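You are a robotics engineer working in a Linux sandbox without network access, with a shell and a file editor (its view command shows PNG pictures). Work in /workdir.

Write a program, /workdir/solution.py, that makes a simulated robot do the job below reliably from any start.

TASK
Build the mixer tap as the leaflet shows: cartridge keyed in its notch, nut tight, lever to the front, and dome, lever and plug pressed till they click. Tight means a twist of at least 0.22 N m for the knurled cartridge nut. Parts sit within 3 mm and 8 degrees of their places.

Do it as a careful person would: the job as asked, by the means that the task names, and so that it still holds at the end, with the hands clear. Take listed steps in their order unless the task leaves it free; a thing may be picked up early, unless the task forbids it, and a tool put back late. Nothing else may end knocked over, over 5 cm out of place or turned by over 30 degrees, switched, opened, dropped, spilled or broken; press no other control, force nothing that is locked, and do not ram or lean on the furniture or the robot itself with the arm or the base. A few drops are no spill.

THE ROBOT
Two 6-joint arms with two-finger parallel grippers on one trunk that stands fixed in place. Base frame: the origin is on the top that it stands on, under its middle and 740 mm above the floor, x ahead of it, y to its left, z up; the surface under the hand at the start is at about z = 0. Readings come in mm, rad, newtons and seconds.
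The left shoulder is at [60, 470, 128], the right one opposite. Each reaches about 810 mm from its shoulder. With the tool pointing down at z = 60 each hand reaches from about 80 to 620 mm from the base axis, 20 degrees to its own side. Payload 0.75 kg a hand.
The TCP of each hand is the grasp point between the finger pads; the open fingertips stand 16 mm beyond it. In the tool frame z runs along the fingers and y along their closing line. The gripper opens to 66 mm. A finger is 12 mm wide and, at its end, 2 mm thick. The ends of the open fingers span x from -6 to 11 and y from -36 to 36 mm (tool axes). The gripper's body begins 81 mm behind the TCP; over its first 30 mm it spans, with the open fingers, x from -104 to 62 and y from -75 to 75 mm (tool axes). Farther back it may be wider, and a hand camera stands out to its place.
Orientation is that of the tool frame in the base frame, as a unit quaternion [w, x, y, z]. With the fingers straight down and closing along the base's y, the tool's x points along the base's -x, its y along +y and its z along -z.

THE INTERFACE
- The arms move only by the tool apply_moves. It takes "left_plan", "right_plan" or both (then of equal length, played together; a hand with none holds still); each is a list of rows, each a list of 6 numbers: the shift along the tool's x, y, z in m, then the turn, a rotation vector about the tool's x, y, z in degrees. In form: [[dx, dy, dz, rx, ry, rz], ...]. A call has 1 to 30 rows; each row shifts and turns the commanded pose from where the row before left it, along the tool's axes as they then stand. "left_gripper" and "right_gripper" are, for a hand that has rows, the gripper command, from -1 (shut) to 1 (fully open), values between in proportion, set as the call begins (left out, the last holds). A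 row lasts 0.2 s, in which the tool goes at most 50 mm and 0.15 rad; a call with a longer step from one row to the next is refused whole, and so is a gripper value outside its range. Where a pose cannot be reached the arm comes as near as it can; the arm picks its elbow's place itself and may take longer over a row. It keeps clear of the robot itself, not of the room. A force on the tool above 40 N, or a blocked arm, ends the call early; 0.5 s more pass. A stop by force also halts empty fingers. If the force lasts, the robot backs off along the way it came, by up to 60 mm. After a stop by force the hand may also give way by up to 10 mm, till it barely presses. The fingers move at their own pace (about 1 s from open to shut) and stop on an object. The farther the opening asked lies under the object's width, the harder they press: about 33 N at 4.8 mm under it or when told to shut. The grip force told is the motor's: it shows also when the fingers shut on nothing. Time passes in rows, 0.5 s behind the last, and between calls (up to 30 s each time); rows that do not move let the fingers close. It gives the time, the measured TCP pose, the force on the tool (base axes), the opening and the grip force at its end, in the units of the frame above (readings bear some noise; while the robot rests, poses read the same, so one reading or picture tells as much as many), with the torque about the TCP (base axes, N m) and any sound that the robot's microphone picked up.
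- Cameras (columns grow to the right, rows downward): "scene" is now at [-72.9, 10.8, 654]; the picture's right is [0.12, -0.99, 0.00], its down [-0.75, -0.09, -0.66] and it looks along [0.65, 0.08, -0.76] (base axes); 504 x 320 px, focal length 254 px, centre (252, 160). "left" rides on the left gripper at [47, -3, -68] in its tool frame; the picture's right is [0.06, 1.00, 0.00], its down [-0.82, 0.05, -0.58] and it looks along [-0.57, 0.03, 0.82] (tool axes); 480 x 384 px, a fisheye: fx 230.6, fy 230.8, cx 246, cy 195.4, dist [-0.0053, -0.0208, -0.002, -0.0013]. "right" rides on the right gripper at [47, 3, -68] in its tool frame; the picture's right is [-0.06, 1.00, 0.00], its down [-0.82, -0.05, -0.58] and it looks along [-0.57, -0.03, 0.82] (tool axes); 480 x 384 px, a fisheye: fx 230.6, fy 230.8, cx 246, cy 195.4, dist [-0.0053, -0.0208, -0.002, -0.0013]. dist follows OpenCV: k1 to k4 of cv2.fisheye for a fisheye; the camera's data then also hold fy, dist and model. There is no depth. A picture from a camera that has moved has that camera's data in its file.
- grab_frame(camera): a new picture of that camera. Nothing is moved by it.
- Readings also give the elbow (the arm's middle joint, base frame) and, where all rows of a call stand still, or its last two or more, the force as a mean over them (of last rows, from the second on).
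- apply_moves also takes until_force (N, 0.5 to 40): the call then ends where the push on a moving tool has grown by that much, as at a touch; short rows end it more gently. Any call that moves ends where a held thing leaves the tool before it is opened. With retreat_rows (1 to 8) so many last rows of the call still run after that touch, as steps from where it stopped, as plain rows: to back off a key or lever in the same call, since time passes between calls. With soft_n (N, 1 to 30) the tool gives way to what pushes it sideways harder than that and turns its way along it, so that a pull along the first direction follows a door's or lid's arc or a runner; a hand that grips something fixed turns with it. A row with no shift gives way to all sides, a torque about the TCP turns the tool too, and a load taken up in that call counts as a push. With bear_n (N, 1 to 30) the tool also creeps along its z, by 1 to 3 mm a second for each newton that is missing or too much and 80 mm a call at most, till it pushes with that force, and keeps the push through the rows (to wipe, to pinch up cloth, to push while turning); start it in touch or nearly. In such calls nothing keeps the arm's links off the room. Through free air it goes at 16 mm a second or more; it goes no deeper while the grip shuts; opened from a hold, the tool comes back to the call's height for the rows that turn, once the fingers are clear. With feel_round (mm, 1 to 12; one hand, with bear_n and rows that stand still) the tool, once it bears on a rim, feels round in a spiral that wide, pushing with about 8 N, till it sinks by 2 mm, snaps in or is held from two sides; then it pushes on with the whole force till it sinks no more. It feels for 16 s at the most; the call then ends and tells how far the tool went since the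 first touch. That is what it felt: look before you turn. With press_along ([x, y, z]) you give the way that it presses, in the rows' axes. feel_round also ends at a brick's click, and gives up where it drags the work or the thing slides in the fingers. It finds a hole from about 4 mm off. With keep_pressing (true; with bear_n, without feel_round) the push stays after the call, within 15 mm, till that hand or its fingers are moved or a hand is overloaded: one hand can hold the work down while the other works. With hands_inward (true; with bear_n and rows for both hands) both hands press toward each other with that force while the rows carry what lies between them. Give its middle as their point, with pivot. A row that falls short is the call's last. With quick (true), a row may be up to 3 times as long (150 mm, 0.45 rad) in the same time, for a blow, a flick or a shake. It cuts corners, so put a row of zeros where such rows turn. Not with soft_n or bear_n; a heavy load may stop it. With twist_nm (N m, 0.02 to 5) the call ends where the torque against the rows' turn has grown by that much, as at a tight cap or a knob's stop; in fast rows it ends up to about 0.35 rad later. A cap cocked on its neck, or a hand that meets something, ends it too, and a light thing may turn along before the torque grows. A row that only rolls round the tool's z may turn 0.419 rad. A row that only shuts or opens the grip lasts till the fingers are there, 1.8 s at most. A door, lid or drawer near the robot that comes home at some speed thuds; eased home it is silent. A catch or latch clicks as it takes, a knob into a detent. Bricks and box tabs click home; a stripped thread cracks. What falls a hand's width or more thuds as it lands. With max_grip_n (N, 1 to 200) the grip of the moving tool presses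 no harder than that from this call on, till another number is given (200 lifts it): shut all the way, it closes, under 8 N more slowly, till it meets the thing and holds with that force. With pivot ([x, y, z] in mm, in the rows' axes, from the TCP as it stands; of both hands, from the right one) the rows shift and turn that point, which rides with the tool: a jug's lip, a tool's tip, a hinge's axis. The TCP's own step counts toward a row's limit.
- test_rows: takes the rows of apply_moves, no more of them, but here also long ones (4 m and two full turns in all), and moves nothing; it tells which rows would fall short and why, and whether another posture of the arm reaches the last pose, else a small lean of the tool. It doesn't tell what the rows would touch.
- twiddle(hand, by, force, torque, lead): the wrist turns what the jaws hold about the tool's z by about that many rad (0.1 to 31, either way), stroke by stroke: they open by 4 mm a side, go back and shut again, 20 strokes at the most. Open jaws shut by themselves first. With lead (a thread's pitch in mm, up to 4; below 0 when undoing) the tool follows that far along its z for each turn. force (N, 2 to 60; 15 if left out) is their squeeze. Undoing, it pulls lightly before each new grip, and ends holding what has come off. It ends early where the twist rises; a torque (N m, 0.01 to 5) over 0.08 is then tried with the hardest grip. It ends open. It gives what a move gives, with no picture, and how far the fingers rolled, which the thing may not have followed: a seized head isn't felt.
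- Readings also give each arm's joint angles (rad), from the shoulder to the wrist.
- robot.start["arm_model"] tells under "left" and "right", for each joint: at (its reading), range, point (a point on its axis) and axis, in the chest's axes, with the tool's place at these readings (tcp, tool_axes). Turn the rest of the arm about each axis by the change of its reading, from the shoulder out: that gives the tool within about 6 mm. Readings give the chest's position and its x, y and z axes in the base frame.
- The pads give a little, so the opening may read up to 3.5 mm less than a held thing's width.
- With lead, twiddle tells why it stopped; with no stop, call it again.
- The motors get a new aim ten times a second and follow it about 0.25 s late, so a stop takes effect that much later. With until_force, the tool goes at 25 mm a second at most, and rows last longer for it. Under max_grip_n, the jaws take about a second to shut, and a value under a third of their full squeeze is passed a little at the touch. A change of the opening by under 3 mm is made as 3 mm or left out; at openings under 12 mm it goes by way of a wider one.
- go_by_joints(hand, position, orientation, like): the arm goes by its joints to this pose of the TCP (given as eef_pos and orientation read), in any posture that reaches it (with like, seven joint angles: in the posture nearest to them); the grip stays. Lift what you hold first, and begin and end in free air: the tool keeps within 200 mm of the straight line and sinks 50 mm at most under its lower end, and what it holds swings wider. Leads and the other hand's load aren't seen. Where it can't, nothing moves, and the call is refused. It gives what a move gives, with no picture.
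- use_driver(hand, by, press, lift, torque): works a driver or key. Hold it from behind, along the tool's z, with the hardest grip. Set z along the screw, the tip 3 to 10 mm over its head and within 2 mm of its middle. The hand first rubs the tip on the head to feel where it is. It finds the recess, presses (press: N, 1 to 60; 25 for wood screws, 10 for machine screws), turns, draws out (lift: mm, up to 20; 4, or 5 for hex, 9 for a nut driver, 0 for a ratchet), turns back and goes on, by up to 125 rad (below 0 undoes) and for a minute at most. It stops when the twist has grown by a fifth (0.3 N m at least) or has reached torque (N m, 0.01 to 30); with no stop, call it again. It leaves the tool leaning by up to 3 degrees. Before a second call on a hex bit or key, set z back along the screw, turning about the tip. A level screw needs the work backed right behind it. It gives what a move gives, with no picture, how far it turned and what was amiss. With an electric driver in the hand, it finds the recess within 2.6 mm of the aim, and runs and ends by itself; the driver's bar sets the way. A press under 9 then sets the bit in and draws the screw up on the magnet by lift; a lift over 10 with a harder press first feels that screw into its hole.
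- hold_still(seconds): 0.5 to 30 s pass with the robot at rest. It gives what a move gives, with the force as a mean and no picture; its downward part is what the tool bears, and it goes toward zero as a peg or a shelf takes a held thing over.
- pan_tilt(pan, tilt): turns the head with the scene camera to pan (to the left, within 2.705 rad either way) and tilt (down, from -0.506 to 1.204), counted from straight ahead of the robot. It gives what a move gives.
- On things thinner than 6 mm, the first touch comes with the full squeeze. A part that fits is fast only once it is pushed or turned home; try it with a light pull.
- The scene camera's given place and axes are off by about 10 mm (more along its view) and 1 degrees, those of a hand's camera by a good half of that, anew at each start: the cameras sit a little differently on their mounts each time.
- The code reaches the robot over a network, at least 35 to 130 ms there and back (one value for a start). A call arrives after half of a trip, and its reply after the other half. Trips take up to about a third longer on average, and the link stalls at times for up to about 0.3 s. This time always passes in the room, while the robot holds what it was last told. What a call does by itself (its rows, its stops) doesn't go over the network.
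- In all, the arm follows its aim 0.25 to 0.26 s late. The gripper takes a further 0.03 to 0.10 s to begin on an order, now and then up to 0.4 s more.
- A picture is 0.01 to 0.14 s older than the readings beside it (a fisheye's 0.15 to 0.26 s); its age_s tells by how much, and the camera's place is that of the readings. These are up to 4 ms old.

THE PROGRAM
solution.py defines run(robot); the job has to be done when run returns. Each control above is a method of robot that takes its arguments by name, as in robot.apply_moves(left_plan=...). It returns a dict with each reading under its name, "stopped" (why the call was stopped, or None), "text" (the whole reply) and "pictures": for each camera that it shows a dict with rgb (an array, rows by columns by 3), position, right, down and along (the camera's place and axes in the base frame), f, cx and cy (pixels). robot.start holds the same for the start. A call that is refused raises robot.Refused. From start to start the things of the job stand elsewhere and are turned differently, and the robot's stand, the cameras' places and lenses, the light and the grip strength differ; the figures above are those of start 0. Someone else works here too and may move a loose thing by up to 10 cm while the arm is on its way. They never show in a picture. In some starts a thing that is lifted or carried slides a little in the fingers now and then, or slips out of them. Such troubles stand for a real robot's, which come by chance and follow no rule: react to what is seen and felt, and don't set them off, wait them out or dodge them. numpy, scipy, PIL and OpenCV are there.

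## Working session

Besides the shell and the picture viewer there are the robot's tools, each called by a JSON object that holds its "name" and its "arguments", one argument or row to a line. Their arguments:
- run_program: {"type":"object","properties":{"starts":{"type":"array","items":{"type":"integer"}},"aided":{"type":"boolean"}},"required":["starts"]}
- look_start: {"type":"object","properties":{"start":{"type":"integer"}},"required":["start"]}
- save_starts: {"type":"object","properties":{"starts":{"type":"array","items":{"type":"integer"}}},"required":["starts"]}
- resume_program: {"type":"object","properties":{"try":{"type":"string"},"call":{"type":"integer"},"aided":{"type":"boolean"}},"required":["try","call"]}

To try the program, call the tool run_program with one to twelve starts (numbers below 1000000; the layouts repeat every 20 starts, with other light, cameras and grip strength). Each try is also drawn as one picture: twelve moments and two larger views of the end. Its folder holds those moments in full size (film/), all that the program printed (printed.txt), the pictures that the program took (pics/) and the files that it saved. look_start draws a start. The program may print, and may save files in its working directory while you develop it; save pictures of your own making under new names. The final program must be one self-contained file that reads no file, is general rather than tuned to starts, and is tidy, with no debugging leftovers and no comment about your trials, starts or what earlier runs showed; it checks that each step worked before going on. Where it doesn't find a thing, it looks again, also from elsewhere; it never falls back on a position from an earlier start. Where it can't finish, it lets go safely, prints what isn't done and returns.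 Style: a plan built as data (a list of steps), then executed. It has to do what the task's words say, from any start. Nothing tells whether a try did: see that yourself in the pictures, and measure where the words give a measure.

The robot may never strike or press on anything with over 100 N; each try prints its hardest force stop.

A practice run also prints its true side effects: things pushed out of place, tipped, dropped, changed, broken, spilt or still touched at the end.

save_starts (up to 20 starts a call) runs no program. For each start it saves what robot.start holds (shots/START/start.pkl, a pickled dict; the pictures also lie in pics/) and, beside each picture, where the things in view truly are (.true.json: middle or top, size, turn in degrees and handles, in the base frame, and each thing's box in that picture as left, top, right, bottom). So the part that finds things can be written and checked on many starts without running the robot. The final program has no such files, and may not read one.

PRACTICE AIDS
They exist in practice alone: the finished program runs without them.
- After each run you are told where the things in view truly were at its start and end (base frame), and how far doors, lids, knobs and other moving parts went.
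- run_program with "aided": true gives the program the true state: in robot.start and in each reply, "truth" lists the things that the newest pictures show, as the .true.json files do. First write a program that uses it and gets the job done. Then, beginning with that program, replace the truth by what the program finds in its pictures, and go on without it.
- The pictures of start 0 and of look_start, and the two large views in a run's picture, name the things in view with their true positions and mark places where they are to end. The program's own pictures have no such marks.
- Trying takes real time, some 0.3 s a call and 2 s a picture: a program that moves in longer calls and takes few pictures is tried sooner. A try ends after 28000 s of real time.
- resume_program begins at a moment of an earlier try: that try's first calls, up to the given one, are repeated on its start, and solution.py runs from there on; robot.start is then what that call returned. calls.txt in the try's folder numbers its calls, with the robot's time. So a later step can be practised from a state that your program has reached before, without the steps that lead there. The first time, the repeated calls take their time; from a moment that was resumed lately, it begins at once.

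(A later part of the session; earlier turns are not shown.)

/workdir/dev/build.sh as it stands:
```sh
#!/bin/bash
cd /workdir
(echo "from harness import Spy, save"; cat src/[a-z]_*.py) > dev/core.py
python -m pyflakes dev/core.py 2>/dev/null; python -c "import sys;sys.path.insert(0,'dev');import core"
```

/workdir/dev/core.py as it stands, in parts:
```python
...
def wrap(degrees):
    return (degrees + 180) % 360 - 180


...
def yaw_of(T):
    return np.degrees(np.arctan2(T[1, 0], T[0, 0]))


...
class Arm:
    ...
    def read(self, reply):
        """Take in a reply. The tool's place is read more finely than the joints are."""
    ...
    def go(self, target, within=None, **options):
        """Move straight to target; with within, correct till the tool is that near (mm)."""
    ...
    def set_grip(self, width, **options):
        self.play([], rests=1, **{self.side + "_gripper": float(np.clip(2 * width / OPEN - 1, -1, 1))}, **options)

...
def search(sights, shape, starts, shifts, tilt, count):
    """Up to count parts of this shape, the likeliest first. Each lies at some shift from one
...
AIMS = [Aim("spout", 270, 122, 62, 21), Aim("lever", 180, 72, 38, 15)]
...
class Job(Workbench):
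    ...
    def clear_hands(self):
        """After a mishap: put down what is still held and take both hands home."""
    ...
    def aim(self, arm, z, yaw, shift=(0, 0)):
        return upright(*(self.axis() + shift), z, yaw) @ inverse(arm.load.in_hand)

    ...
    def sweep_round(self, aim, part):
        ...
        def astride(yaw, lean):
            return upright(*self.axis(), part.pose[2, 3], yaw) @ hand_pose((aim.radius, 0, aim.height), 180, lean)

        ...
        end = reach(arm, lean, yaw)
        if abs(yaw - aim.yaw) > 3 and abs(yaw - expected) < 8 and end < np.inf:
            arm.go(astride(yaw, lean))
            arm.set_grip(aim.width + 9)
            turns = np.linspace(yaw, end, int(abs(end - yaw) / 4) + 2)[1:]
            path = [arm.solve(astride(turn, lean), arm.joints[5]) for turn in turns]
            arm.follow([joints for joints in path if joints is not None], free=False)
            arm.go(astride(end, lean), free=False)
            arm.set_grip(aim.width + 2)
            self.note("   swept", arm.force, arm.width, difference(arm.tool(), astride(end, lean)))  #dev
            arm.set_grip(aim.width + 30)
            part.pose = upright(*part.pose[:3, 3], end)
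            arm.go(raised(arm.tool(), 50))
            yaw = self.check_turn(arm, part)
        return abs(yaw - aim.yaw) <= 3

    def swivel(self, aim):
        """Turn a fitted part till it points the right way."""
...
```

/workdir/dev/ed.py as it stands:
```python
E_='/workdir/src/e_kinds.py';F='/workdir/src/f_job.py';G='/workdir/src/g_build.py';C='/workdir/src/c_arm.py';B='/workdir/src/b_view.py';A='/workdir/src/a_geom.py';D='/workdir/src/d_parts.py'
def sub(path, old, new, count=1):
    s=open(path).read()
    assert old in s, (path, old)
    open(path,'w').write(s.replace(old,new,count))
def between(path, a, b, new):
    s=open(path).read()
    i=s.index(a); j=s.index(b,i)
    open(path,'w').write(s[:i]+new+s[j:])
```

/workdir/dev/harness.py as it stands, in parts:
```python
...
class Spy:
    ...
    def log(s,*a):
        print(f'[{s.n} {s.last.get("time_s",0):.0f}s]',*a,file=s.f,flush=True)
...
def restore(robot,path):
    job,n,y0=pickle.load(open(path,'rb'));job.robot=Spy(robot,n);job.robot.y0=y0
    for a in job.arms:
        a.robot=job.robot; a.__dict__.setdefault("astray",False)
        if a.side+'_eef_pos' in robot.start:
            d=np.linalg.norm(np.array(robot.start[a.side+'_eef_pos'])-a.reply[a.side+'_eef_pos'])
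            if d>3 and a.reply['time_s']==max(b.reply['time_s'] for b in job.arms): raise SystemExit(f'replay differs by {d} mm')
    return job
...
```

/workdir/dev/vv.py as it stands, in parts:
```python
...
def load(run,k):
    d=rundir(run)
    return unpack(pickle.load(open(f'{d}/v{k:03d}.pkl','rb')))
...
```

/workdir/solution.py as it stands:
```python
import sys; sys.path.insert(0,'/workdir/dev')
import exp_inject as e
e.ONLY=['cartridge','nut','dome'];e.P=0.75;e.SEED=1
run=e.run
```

View /workdir/runs/045_start55/film.png

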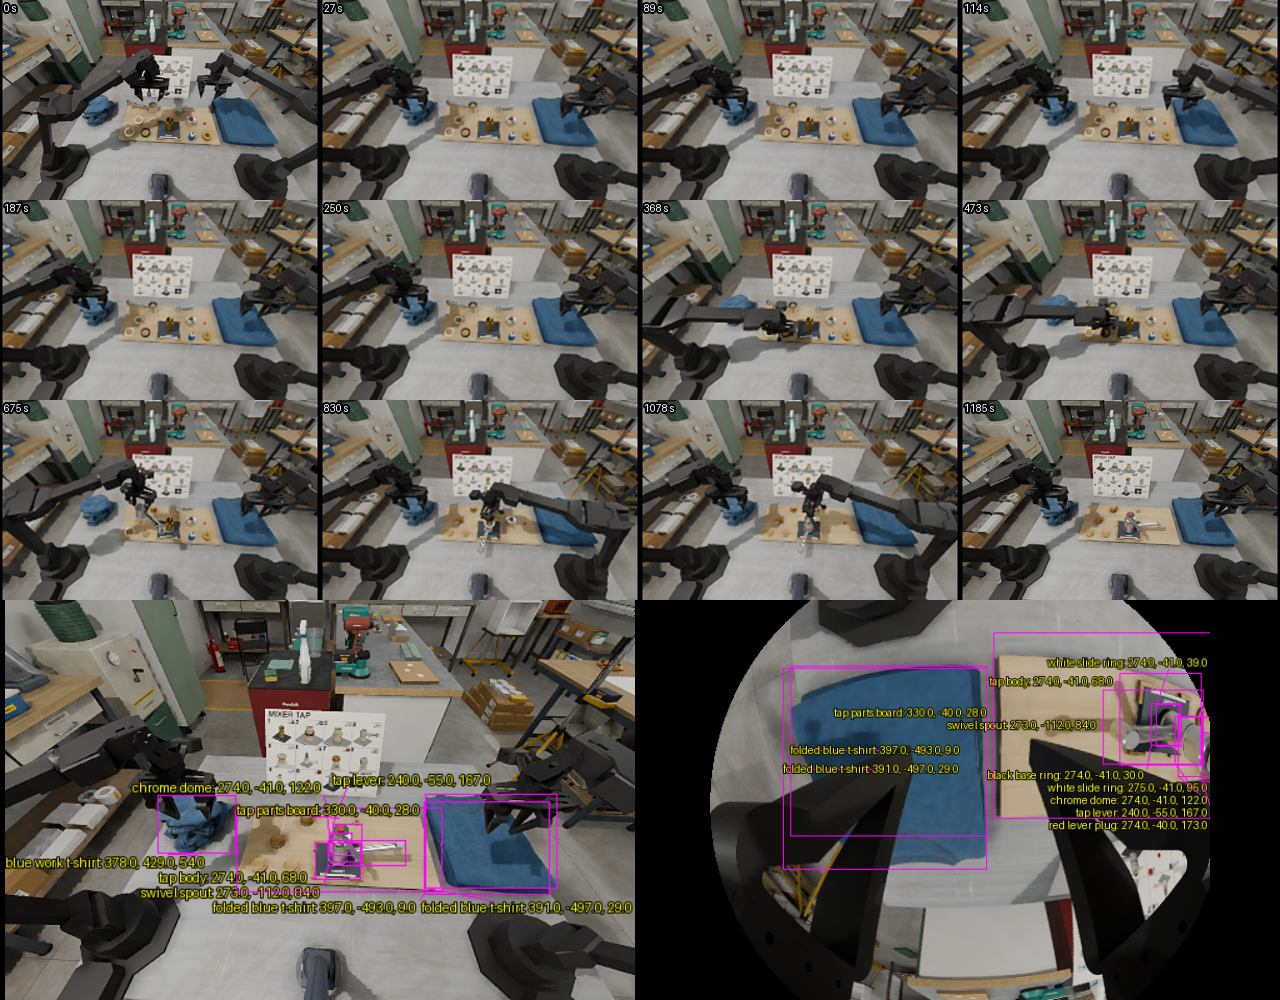

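```bash
cd /workdir && python - <<'E'
import sys; sys.path.insert(0,'dev')
from ed import *
sub(G,"""            arm.set_grip(aim.width + 2)
""","""            arm.set_grip(aim.width + 2)
            arm.go(astride(end, lean), within=1)
""")
E
cat dev/res.sh; bash dev/res.sh runs/047_start76 swivel; cat solution.py
```

```text
#!/bin/bash
# usage: res.sh RUN_DIR STEP [LAST]   (resume at ck_stepSTEP, run to step LAST)
cd /workdir; bash dev/build.sh
cat > solution.py <<EOT
import sys; sys.path.insert(0,'/workdir/dev')
from core import *
from harness import *
def run(robot):
    job=restore(robot,'/workdir/runs/$1/ck_step$2.pkl')
    steps=list(PLAN[$2:])
    while len(steps)>9-${3:-9}:
        save(job, f"step{len(PLAN) - len(steps)}")
        job.fit(steps); steps.pop(0)
    if not steps:
        for aim in AIMS: job.swivel(aim)
    job.clear_hands()
EOT
grep "CHECKPOINT step$2" runs/$1/log.txt
import sys; sys.path.insert(0,'/workdir/dev')
from core import *
from harness import *
def run(robot):
    job=restore(robot,'/workdir/runs/runs/047_start76/ck_stepswivel.pkl')
    steps=list(PLAN[swivel:])
    while len(steps)>9-9:
        save(job, f"step{len(PLAN) - len(steps)}")
        job.fit(steps); steps.pop(0)
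    if not steps:
        for aim in AIMS: job.swivel(aim)
    job.clear_hands()grep: runs/runs/047_start76/log.txt: No such file or directory
```

```bash
cd /workdir && cat > solution.py <<'E'
import sys; sys.path.insert(0,'/workdir/dev')
from core import *
from harness import *
def run(robot):
    job=restore(robot,'/workdir/runs/047_start76/ck_swivel.pkl')
    for aim in AIMS: job.swivel(aim)
    job.clear_hands()
E
```

```text
(no output)
```

{"name": "resume_program", "arguments": {
  "try": "047_start76",
  "call": 863,
  "aided": true
}}

```text
start 76: the program ran to its end; ended at 1383 s after 53 calls; force stops 0; side effects: none; picture: runs/048_start76/film.png
truly, at the start (base frame, mm): black base ring middle [245.0, 95.0, 26.0], turned -90.0 degrees; white slide ring middle [245.0, 190.0, 23.0], turned -90.0 degrees; white slide ring middle [330.0, 150.0, 23.0], turned -90.0 degrees; swivel spout middle [420.0, 137.0, 60.0], turned 90.0 degrees; blue tap cartridge middle [244.0, -166.0, 47.0], turned -55.0 degrees; knurled cartridge nut middle [245.0, -260.0, 22.0], turned -90.0 degrees; chrome dome middle [330.0, -175.0, 35.0], turned -90.0 degrees; tap lever middle [420.0, -125.0, 31.0], turned -159.0 degrees; red lever plug middle [324.0, -280.0, 19.0], turned 50.0 degrees; tap body middle [275.0, -40.0, 68.0], turned -90.0 degrees; tap parts board middle [330.0, -40.0, 28.0], turned -90.0 degrees; mixer tap leaflet middle [636.0, 37.0, 133.0], turned -82.0 degrees; folded blue t-shirt middle [391.0, -497.0, 29.0], turned -89.0 degrees; folded blue t-shirt middle [397.0, -493.0, 9.0], turned -91.0 degrees; blue work t-shirt middle [378.0, 429.0, 54.0], its own corners (two of the hem, then the upper outer ends) [[467.0, 399.0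, 2.0], [418.0, 418.0, 1.0], [481.0, 490.0, 16.0], [451.0, 472.0, 5.0]], the middle of its top edge [348.0, 434.0, 98.0], 10% lying open
truly, at the end (base frame, mm): black base ring middle [275.0, -40.0, 30.0], turned -82.0 degrees; white slide ring middle [276.0, -40.0, 95.0], turned -94.0 degrees; white slide ring middle [275.0, -39.0, 39.0], turned -60.0 degrees; swivel spout middle [274.0, -111.0, 84.0], turned -90.0 degrees; blue tap cartridge middle [273.0, -38.0, 126.0], turned -93.0 degrees; knurled cartridge nut middle [275.0, -39.0, 125.0], turned -93.0 degrees; chrome dome middle [275.0, -39.0, 122.0], turned 25.0 degrees; tap lever middle [237.0, -40.0, 167.0], turned -87.0 degrees; red lever plug middle [274.0, -39.0, 173.0], turned 68.0 degrees; blue work t-shirt middle [378.0, 429.0, 54.0], its own corners (two of the hem, then the upper outer ends) [[467.0, 399.0, 2.0], [418.0, 418.0, 1.0], [481.0, 490.0, 16.0], [451.0, 472.0, 5.0]], the middle of its top edge [348.0, 434.0, 98.0], 10% lying open; folded blue t-shirt middle [391.0, -497.0, 29.0], turned -89.0 degrees; folded blue t-shirt middle [397.0, -493.0, 9.0], turned -91.0 degrees; tap body middle [275.0, -39.0, 68.0], turned -90.0 degrees; tap parts board middle [330.0, -40.0, 28.0], turned -90.0 degrees
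```

```bash
cd /workdir; grep -E "swivel|swept|  turn " runs/048_start76/log.txt | cut -c1-160 | head; awk '/^#88[0-9]|^#89[0-4]/{p=1} p' runs/048_start76/replies.txt | grep -E "^#|right_eef_pos|right_ft_force|right_torque|right_width" | cut -c1-100 | head -70
```

```text
[863 1311s] swivel spout right 15 164.86651818574262 270.0
[867 1319s]    turn spout 164.2 78 0.72 0.7 | ERR [ 0.3 -0.5  1.2] tilt 1 dyaw -1
[874 1333s]    swept [-2.98 -4.41 -1.2 ] 23.0 [ 0.44 -0.12 -0.22 -0.1   0.11 -0.08]
[877 1336s]    turn spout -90.0 68 0.67 0.65 | ERR [-0.4  1.1  0.7] tilt 1 dyaw 0
[877 1336s] swivel lever right 15 183.4461176810333 180.0
[880 1342s]    turn lever -173.7 64 0.72 0.7 | ERR [ 0.3 -0.8  0.1] tilt 0 dyaw 0
[890 1354s]    swept [-1.16 -9.51  3.5 ] 18.8 [ 1.49 -0.41  0.09 -0.34 -0.2  -0.1 ]
[893 1357s]    turn lever -177.0 67 0.71 0.69 | ERR [ 0.8 -1.2 -0.1] tilt 0 dyaw 0
[893 1357s] swivel lever right 15 183.01449256526044 180.0
[896 1359s]    turn lever -177.0 74 0.76 0.74 | ERR [ 0.6 -1.4 -0.4] tilt 0 dyaw 0
#881 apply_moves {'right_plan': [[-0.0026, -0.0055, -0.0075, -1.6929, -0.153, 0.0326], [0.0046, -0.0
right_eef_pos: [201.2, -37.9, 188.7]
right_ft_force: [2.5, 9.4, 1.9]
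right_torque: [-0.16, 0.05, -0.04]
right_width: 45.0
#882 apply_moves {'right_plan': [[0.0, 0.0, 0.0, 0.0, 0.0, 0.0]], 'right_gripper': -0.27272727272727
right_eef_pos: [201.4, -38.3, 188.9]
right_ft_force: [-0.7, 3.2, -1.6]
right_torque: [0.15, 0.06, 0.05]
right_width: 23.9
#883 apply_moves {'right_plan': [[0.0037, 0.0039, 0.012, 1.8022, 0.4077, 0.3201], [0.0006, 0.0022, 0
right_eef_pos: [202.9, -35.1, 187.3]
right_ft_force: [-1.9, -12.0, -2.3]
right_torque: [0.11, 0.02, 0.08]
right_width: 24.9
#884 apply_moves {'right_plan': [[0.0001, 0.0014, -0.0024, -0.7283, 0.2099, 0.131], [0.0, 0.0, 0.0, 
right_eef_pos: [202.9, -34.9, 187.4]
right_ft_force: [-0.4, -11.7, -4.4]
right_torque: [-0.09, -0.06, 0.11]
right_width: 24.9
#885 apply_moves {'right_plan': [[0.0, 0.0, 0.0, 0.0, 0.0, 0.0]], 'right_gripper': -0.48484848484848
right_eef_pos: [202.6, -34.6, 187.6]
right_ft_force: [-1.3, -13.4, -3.6]
right_torque: [0.01, -0.07, 0.1]
right_width: 17.9
#886 apply_moves {'right_plan': [[-0.0004, -0.0005, -0.0012, 0.0081, -0.0378, 0.0275], [0.0, 0.0, 0.
right_eef_pos: [202.7, -34.4, 187.7]
right_ft_force: [-2.8, -14.3, -6.1]
right_torque: [0.04, -0.08, 0.08]
right_width: 17.9
#887 apply_moves {'right_plan': [[0.0009, 0.002, -0.002, -0.6526, -0.0116, 0.0334], [0.0, 0.0, 0.0, 
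right_eef_pos: [202.6, -34.2, 187.9]
right_ft_force: [-1.1, -13.1, -5.7]
right_torque: [-0.12, -0.05, 0.04]
right_width: 17.9
#888 apply_moves {'right_plan': [[0.0013, 0.0007, -0.0, -0.2696, -0.1022, -0.1104], [0.0, 0.0, 0.0, 
right_eef_pos: [202.1, -33.3, 187.7]
right_ft_force: [0.8, -7.4, 3.4]
right_torque: [-0.31, 0.0, 0.0]
right_width: 18.4
#889 apply_moves {'right_plan': [[-0.0003, 0.0014, -0.0016, -0.4081, -0.3038, 0.0044], [0.0, 0.0, 0.
right_eef_pos: [202.1, -32.9, 187.9]
right_ft_force: [0.8, -12.0, -2.4]
right_torque: [-0.18, 0.02, 0.07]
right_width: 18.4
#890 apply_moves {'right_plan': [[0.0009, 0.0009, -0.0012, -0.4078, 0.4369, 0.1686], [0.0, 0.0, 0.0,
right_eef_pos: [202.0, -31.9, 188.1]
right_ft_force: [-1.2, -9.5, 3.5]
right_torque: [-0.39, 0.03, 0.01]
right_width: 18.8
#891 apply_moves {'right_plan': [[0.0, 0.0, 0.0, 0.0, 0.0, 0.0]], 'right_gripper': 0.363636363636363
right_eef_pos: [198.0, -27.4, 188.6]
right_ft_force: [0.3, -1.8, -1.8]
right_torque: [-0.17, -0.04, -0.02]
right_width: 44.8
#892 apply_moves {'right_plan': [[-0.0038, 0.0003, -0.0127, -1.3286, -0.2258, 0.1521], [-0.0041, 0.0
right_eef_pos: [197.5, -25.9, 236.2]
right_ft_force: [-1.5, -8.0, -4.2]
right_torque: [0.16, 0.02, 0.04]
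right_width: 44.8
#894 apply_moves {'right_plan': [[0.0, 0.0, 0.0, 0.0, 0.0, 0.0]], 'right_gripper': 0.363636363636363
right_eef_pos: [197.5, -25.7, 236.4]
right_ft_force: [-0.1, -7.4, -3.4]
right_torque: [0.15, 0.0, -0.04]
right_width: 44.8
#895 apply_moves {'right_plan': [[-0.0019, 0.0008, -0.0056, -0.2104, 0.0261, 0.0134], [-0.0077, -0.0
right_eef_pos: [202.4, -32.1, 245.1]
right_ft_force: [1.7, 9.5, 2.6]
right_torque: [0.14, -0.1, 0.04]
right_width: 44.8
```

```bash
cd /workdir && cat > /tmp/t.py <<'E'
import sys; sys.path.insert(0,'/workdir/dev')
import pickle,glob,re,core,os
def show(d,ks):
    for k in ks:
        s=pickle.load(open(f'{d}/v{k:03d}.pkl','rb'))
        print(d[-11:],k,s['tag'],[(t['name'][-9:],t['yaw'],t['centre'][:2]) for t in s['truth'] if any(n in t['name'] for n in('tap lever','tap cart','body','knurled'))])
for d in ['runs/045_start55','runs/045_start58','runs/047_start69','runs/047_start76','runs/048_start76','runs/042_start48']:
    ks=[int(m) for m in re.findall(r'look (\d+) (?:turn lever|check lever|check nut|check cartridge)',open(d+'/log.txt').read())]
    show(d,ks)
E
python /tmp/t.py
```

```text
045_start55 144 check cartridge [('cartridge', -90.0, [271.0, -40.0]), ('ridge nut', -90.0, [245.0, -260.0]), ('tap lever', 0.0, [420.0, -143.0]), ('tap body', -90.0, [275.0, -40.0])]
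045_start55 146 check cartridge [('cartridge', -90.0, [272.0, -39.0]), ('ridge nut', -90.0, [245.0, -260.0]), ('tap lever', 1.0, [420.0, -143.0]), ('tap body', -90.0, [275.0, -40.0])]
045_start55 157 check nut [('cartridge', -90.0, [272.0, -39.0]), ('ridge nut', -84.0, [274.0, -40.0]), ('tap lever', 1.0, [421.0, -144.0]), ('tap body', -90.0, [274.0, -40.0])]
045_start55 159 check nut [('cartridge', -90.0, [272.0, -40.0]), ('ridge nut', -104.0, [274.0, -40.0]), ('tap lever', 3.0, [422.0, -144.0]), ('tap body', -90.0, [274.0, -40.0])]
045_start55 181 check lever [('cartridge', -90.0, [272.0, -40.0]), ('ridge nut', -104.0, [274.0, -40.0]), ('tap lever', -73.0, [238.0, -51.0]), ('tap body', -90.0, [274.0, -40.0])]
045_start55 183 check lever [('cartridge', -90.0, [272.0, -40.0]), ('ridge nut', -104.0, [274.0, -40.0]), ('tap lever', -73.0, [238.0, -50.0]), ('tap body', -90.0, [274.0, -40.0])]
045_start55 196 turn lever [('cartridge', -90.0, [272.0, -39.0]), ('ridge nut', -104.0, [274.0, -40.0]), ('tap lever', -73.0, [239.0, -50.0]), ('tap body', -90.0, [274.0, -40.0])]
045_start55 197 turn lever [('cartridge', -84.0, [272.0, -40.0]), ('ridge nut', -97.0, [274.0, -41.0]), ('tap lever', -67.0, [240.0, -55.0]), ('tap body', -90.0, [274.0, -41.0])]
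045_start58 72 check cartridge [('cartridge', -88.0, [273.0, 9.0]), ('ridge nut', -90.0, [245.0, -210.0]), ('tap lever', 1.0, [420.0, -94.0]), ('tap body', -90.0, [275.0, 10.0])]
045_start58 74 check cartridge [('cartridge', -88.0, [274.0, 9.0]), ('ridge nut', -90.0, [245.0, -210.0]), ('tap lever', 1.0, [421.0, -94.0]), ('tap body', -90.0, [275.0, 10.0])]
045_start58 84 check nut [('cartridge', -88.0, [274.0, 9.0]), ('ridge nut', -85.0, [275.0, 9.0]), ('tap lever', 1.0, [421.0, -94.0]), ('tap body', -90.0, [275.0, 9.0])]
045_start58 86 check nut [('cartridge', -89.0, [274.0, 9.0]), ('ridge nut', -90.0, [275.0, 9.0]), ('tap lever', 3.0, [422.0, -94.0]), ('tap body', -90.0, [275.0, 9.0])]
045_start58 108 check lever [('cartridge', -89.0, [274.0, 9.0]), ('ridge nut', -90.0, [275.0, 9.0]), ('tap lever', -85.0, [239.0, 6.0]), ('tap body', -90.0, [275.0, 9.0])]
045_start58 121 turn lever [('cartridge', -89.0, [274.0, 9.0]), ('ridge nut', -90.0, [275.0, 9.0]), ('tap lever', -85.0, [239.0, 6.0]), ('tap body', -90.0, [275.0, 9.0])]
045_start58 122 turn lever [('cartridge', -91.0, [273.0, 10.0]), ('ridge nut', -92.0, [275.0, 10.0]), ('tap lever', -87.0, [238.0, 8.0]), ('tap body', -91.0, [275.0, 10.0])]
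047_start69 112 check cartridge [('cartridge', -90.0, [272.0, 9.0]), ('ridge nut', 163.0, [264.0, -199.0]), ('tap lever', 1.0, [420.0, -94.0]), ('tap body', -90.0, [275.0, 10.0])]
047_start69 114 check cartridge [('cartridge', -90.0, [273.0, 10.0]), ('ridge nut', 163.0, [264.0, -199.0]), ('tap lever', 1.0, [421.0, -94.0]), ('tap body', -90.0, [275.0, 9.0])]
047_start69 125 check nut [('cartridge', -90.0, [273.0, 8.0]), ('ridge nut', 174.0, [275.0, 9.0]), ('tap lever', 2.0, [421.0, -94.0]), ('tap body', -90.0, [275.0, 9.0])]
047_start69 127 check nut [('cartridge', -90.0, [273.0, 9.0]), ('ridge nut', 169.0, [274.0, 9.0]), ('tap lever', 3.0, [422.0, -94.0]), ('tap body', -90.0, [274.0, 9.0])]
047_start69 168 check lever [('cartridge', -90.0, [273.0, 9.0]), ('ridge nut', 169.0, [274.0, 8.0]), ('tap lever', -87.0, [237.0, 6.0]), ('tap body', -90.0, [274.0, 8.0])]
047_start69 181 turn lever [('cartridge', -90.0, [273.0, 9.0]), ('ridge nut', 169.0, [274.0, 8.0]), ('tap lever', -87.0, [237.0, 6.0]), ('tap body', -90.0, [274.0, 8.0])]
047_start69 182 turn lever [('cartridge', -91.0, [272.0, 9.0]), ('ridge nut', 168.0, [274.0, 9.0]), ('tap lever', -88.0, [237.0, 7.0]), ('tap body', -90.0, [274.0, 9.0])]
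047_start76 123 check cartridge [('cartridge', -89.0, [273.0, -41.0]), ('ridge nut', -90.0, [245.0, -260.0]), ('tap lever', -159.0, [420.0, -125.0]), ('tap body', -90.0, [275.0, -40.0])]
047_start76 125 check cartridge [('cartridge', -89.0, [273.0, -40.0]), ('ridge nut', -90.0, [245.0, -260.0]), ('tap lever', -159.0, [420.0, -125.0]), ('tap body', -90.0, [275.0, -40.0])]
047_start76 154 check nut [('cartridge', -89.0, [273.0, -40.0]), ('ridge nut', -84.0, [275.0, -40.0]), ('tap lever', -159.0, [420.0, -125.0]), ('tap body', -90.0, [275.0, -40.0])]
047_start76 156 check nut [('cartridge', -90.0, [273.0, -39.0]), ('ridge nut', -90.0, [275.0, -40.0]), ('tap lever', -159.0, [420.0, -125.0]), ('tap body', -90.0, [275.0, -40.0])]
047_start76 217 check lever [('cartridge', -90.0, [273.0, -39.0]), ('ridge nut', -90.0, [275.0, -40.0]), ('tap lever', -84.0, [238.0, -43.0]), ('tap body', -90.0, [275.0, -40.0])]
047_start76 219 check lever [('cartridge', -90.0, [273.0, -39.0]), ('ridge nut', -90.0, [275.0, -40.0]), ('tap lever', -84.0, [238.0, -44.0]), ('tap body', -90.0, [275.0, -40.0])]
047_start76 248 turn lever [('cartridge', -90.0, [273.0, -39.0]), ('ridge nut', -90.0, [275.0, -40.0]), ('tap lever', -84.0, [238.0, -43.0]), ('tap body', -90.0, [275.0, -40.0])]
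047_start76 249 turn lever [('cartridge', -92.0, [273.0, -39.0]), ('ridge nut', -92.0, [275.0, -39.0]), ('tap lever', -86.0, [238.0, -41.0]), ('tap body', -90.0, [275.0, -39.0])]
047_start76 250 turn lever [('cartridge', -92.0, [273.0, -39.0]), ('ridge nut', -92.0, [275.0, -39.0]), ('tap lever', -86.0, [238.0, -41.0]), ('tap body', -90.0, [275.0, -39.0])]
047_start76 251 turn lever [('cartridge', -92.0, [273.0, -39.0]), ('ridge nut', -92.0, [275.0, -39.0]), ('tap lever', -86.0, [238.0, -41.0]), ('tap body', -90.0, [275.0, -39.0])]
047_start76 252 turn lever [('cartridge', -92.0, [273.0, -39.0]), ('ridge nut', -92.0, [275.0, -39.0]), ('tap lever', -86.0, [238.0, -41.0]), ('tap body', -90.0, [275.0, -39.0])]
047_start76 253 turn lever [('cartridge', -93.0, [273.0, -39.0]), ('ridge nut', -93.0, [275.0, -39.0]), ('tap lever', -87.0, [238.0, -41.0]), ('tap body', -90.0, [275.0, -39.0])]
048_start76 3 turn lever [('cartridge', -90.0, [273.0, -39.0]), ('ridge nut', -90.0, [275.0, -40.0]), ('tap lever', -84.0, [238.0, -43.0]), ('tap body', -90.0, [275.0, -40.0])]
048_start76 4 turn lever [('cartridge', -93.0, [273.0, -39.0]), ('ridge nut', -93.0, [275.0, -39.0]), ('tap lever', -87.0, [237.0, -40.0]), ('tap body', -90.0, [275.0, -39.0])]
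048_start76 5 turn lever [('cartridge', -93.0, [273.0, -39.0]), ('ridge nut', -93.0, [275.0, -39.0]), ('tap lever', -87.0, [237.0, -40.0]), ('tap body', -90.0, [275.0, -39.0])]
048_start76 6 turn lever [('cartridge', -93.0, [273.0, -38.0]), ('ridge nut', -93.0, [275.0, -39.0]), ('tap lever', -87.0, [237.0, -40.0]), ('tap body', -90.0, [275.0, -39.0])]
042_start48 10 check nut [('cartridge', -90.0, [273.0, 11.0]), ('ridge nut', -61.0, [275.0, 10.0]), ('tap lever', 1.0, [421.0, -94.0]), ('tap body', -90.0, [275.0, 10.0])]
042_start48 12 check nut [('cartridge', -90.0, [273.0, 11.0]), ('ridge nut', -66.0, [274.0, 11.0]), ('tap lever', 3.0, [422.0, -94.0]), ('tap body', -90.0, [274.0, 11.0])]
042_start48 32 check lever [('cartridge', -90.0, [273.0, 11.0]), ('ridge nut', -66.0, [274.0, 11.0]), ('tap lever', -86.0, [237.0, 9.0]), ('tap body', -90.0, [274.0, 11.0])]
042_start48 45 turn lever [('cartridge', -90.0, [273.0, 11.0]), ('ridge nut', -66.0, [274.0, 11.0]), ('tap lever', -86.0, [237.0, 8.0]), ('tap body', -90.0, [274.0, 11.0])]
042_start48 46 turn lever [('cartridge', -92.0, [272.0, 11.0]), ('ridge nut', -68.0, [274.0, 11.0]), ('tap lever', -88.0, [237.0, 10.0]), ('tap body', -90.0, [274.0, 11.0])]
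```

```bash
cd /workdir && cat > dev/lv.py <<'E'
import sys; sys.path.insert(0,'/workdir/dev')
import pickle,glob,re,core,os
from core import *
for d in sorted(sum((glob.glob(f'/workdir/runs/{p}*') for p in sys.argv[1:]),[])):
    if not os.path.exists(d+'/log.txt'): continue
    txt=open(d+'/log.txt').read()
    plans=re.findall(r'plan lever (\w+) .*? side (-?\d+)',txt)
    if not plans: continue
    txt=txt[txt.rindex('plan lever'):]
    out=[]
    for k,tag in re.findall(r'look (\d+) (hold|check|turn) lever',txt):
        s=pickle.load(open(f'{d}/v{int(k):03d}.pkl','rb'))
        if not s['truth']: continue
        t=[t for t in s['truth'] if t['name']=='tap lever']
        if not t: continue
        true=t[0]['yaw']-90
        T=[T for n,T in s['parts'] if n=='lever'][0]
        near=np.hypot(*T[:2,3])<20
        out.append(f"{tag[0]}{wrap(true-180):.0f}({wrap(true-yaw_of(T)):.0f})" if near else f"[{wrap(true-yaw_of(T)):.0f}]")
    snap=re.search(r'heard: snap\n.*?(push|press|down) (\d+)',txt)
    print(d[-11:],plans[-1],' '.join(out),snap and snap.groups())
E
python dev/lv.py 03 04 2>&1 | head -80
```

```text
/033_start0 ('right', '-165') [-0] [0] [1] h7(1) None
/033_start1 ('right', '-145') [-1] [0] [1] h1(0) None
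/033_start2 ('right', '-165') [0] [0] [1] h11(1) None
/033_start3 ('right', '-165') [0] [0] [1] [1] None
/036_start0 ('right', '-165') [1] [1] [1] None
/036_start1 ('right', '-145') [-4] [-0] [1] None
036_start12 ('left', '35') [-1] [0] [-1] None
036_start16 ('right', '-175')  None
/036_start4 ('right', '-175') [-2] [0] [0] None
/036_start6 ('right', '-165') [1] [1] [1] None
/037_start0 ('right', '-155') [0] [-1] [-1] h0(-0) h0(-0) h-1(-1) c-1(-1) t-1(-1) ('push', '12')
/037_start1 ('right', '-155') [0] [0] [2] h1(1) h2(2) h2(2) c3(3) c0(-2) t0(-0) ('press', '12')
037_start12 ('left', '35') [-3] [-3] [-4] h-1(-1) h0(0) h1(1) c0(-0) t0(0) ('push', '15')
038_start10 ('right', '-175') [2] [0] [-1] None
038_start13 ('right', '-155') [-1] [-1] [0] h1(1) h0(-0) h0(-0) c-4(-4) c-3(0) ('press', '16')
038_start14 ('right', '-145') [1] [0] [0] h1(1) h1(1) h1(1) c1(1) ('push', '12')
038_start15 ('right', '-175') [0] [0] [-0] [177] [175] [175] None
039_start18 ('right', '-155') [1] [-0] [1] h0(-0) h-1(-1) h0(-0) c-1(-1) c-1(1) t-1(-0) ('press', '16')
039_start23 ('right', '-165') [-1] [-0] [0] h4(3) h1(1) h1(1) c1(1) t1(-0) ('push', '15')
039_start27 ('right', '-175') [2] [2] [2] h2(2) h1(1) h1(1) c1(1) t1(-1) ('push', '15')
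039_start33 ('left', '35') [-0] [-0] [0] h0(-0) h0(0) h0(0) c0(-0) t0(-0) ('push', '12')
039_start37 ('right', '-155') [-1] [-1] [0] h0(0) h0(0) h1(1) c0(0) t0(-1) ('push', '15')
041_start41 ('right', '-155') [-0] [0] [-0] h0(0) h1(1) h1(1) c0(-0) c0(1) t0(-0) ('press', '16')
041_start42 ('right', '-155') [-1] [-1] [1] h1(1) h1(1) h1(1) c1(1) t1(-1) ('push', '12')
041_start43 ('left', '15') [-2] [-1] [2] h-1(-1) h0(0) h0(-0) c0(0) t0(-1) ('push', '12')
041_start44 ('right', '-175') [-1] [-2] [0] h1(0) h0(-0) h0(-0) c0(0) c0(-0) t0(-1) ('press', '16')
041_start46 ('right', '-165') [1] [1] [1] h1(1) h0(0) h1(1) c0(0) t0(3) ('push', '15')
041_start47 ('right', '-175') [-3] [-3] [-1] h1(-0) h1(1) h1(1) c1(1) c1(1) t1(-0) ('press', '20')
041_start50 ('right', '-165') [1] [0] [0] h1(0) h1(1) h1(1) c3(3) t3(0) ('push', '15')
041_start51 ('right', '-145') [2] [0] [1] h1(0) h0(-0) h0(-0) c-1(-1) t-1(-0) ('push', '15')
042_start48 ('right', '-155') [-1] [0] [0] h0(0) h4(4) h5(5) c4(4) t4(5) t2(2) ('push', '15')
043_start45 ('right', '-155') [-3] [-0] [1] h0(-1) h0(-0) h0(-0) c-1(-1) t-1(-1) ('push', '12')
045_start49 ('right', '-155') [-1] [-0] [1] h-1(-1) h-1(-1) h0(-0) c-2(-2) c-1(1) t-1(0) ('press', '16')
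045_start52 ('left', '25') [-2] [-2] [-1] h0(-0) h-1(-1) h-1(-1) c0(0) t0(0) ('push', '12')
045_start53 ('left', '25') [-1] [-1] [-1] h-2(-2) h-4(-4) h-1(-1) c0(-0) t0(0) ('push', '15')
045_start54 ('right', '-155') [-0] [-1] [1] h0(-0) h-1(-1) h-1(-1) c-1(-1) t-1(-0) ('push', '12')
045_start55 ('right', '-165') [-1] [-1] [0] h1(1) h2(2) h2(2) c17(17) c17(17) t17(19) t23(23) ('press', '12')
045_start56 ('right', '-175') [-1] [-1] [0] h0(0) h1(1) h-1(-1) c-1(-1) t-1(-0) ('push', '12')
045_start57 ('right', '-155') [-1] [-1] [-0] h0(-0) h-1(-1) h0(-0) c0(-0) t0(-0) ('push', '15')
045_start58 ('right', '-155') [-3] [-1] [1] h0(-0) h0(0) h5(5) c5(5) t5(4) t3(3) ('push', '15')
045_start59 ('right', '-155') [-0] [-0] [-0] h-1(-1) h-2(-2) h-1(-1) c-1(-1) t-1(-1) ('push', '15')
045_start60 ('right', '-155') [-3] [-1] [1] h0(0) h-1(-1) h0(-0) c0(-0) t0(-0) ('push', '15')
046_start61 ('right', '-155') [-0] [-0] [-0] h-2(-2) h0(-0) h0(0) c1(1) c1(1) ('press', '16')
046_start62 ('right', '-145') [-1] [-1] [1] h2(2) h3(3) h3(3) c3(3) c3(1) t3(-0) ('press', '12')
046_start63 ('right', '-45') [47] [45] [44] h45(45) h43(43) h40(40) c39(39) c39(42) t39(38) ('press', '16')
046_start64 ('right', '175') [-0] [1] [1] h-2(-2) h0(0) h0(0) c0(-0) ('push', '12')
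046_start65 ('right', '-165') [2] [-0] [-0] h-1(-1) h-1(-1) h0(-0) c-1(-1) t-1(-0) ('push', '12')
046_start66 ('right', '-165') [2] [1] [1] h1(1) h1(1) h1(1) c1(1) c1(1) t1(-0) ('press', '16')
046_start67 ('right', '-175') [0] [-1] [-1] h0(-0) h0(-0) h-1(-1) c-3(-3) c-2(1) t-2(2) ('press', '16')
046_start68 ('right', '-155') [0] [1] [1] h2(2) h1(1) h1(1) c1(1) t1(-0) ('push', '12')
047_start69 ('right', '-155') [1] [0] [2] h1(1) h2(2) h2(2) c3(3) t3(-0) t2(2) ('push', '12')
047_start70 ('right', '-175') [1] [0] [1] h1(1) h1(1) h0(0) c0(-0) c0(0) t0(0) ('press', '12')
047_start71 ('right', '-145') [1] [2] [2] h2(2) h2(2) h1(1) c-2(-2) c-3(-1) t-2(0) ('press', '16')
047_start72 ('left', '35') [-2] [-1] [-0] h0(1) h0(0) h0(-0) c0(-0) t0(-0) ('push', '12')
047_start73 ('left', '25') [-1] [-1] [-1] h0(0) h-1(-1) h-1(-1) c-1(-1) t-1(0) ('push', '8')
047_start75 ('right', '-175') [-1] [0] [1] h1(1) h0(-0) h0(0) c-1(-1) t-1(-0) ('push', '8')
047_start76 ('right', '-165') [1] [1] [0] h4(4) h3(3) h3(3) c6(6) c6(3) t6(3) t4(4) t4(0) t4(4) t4(0) t3(3) ('press', '12')
```

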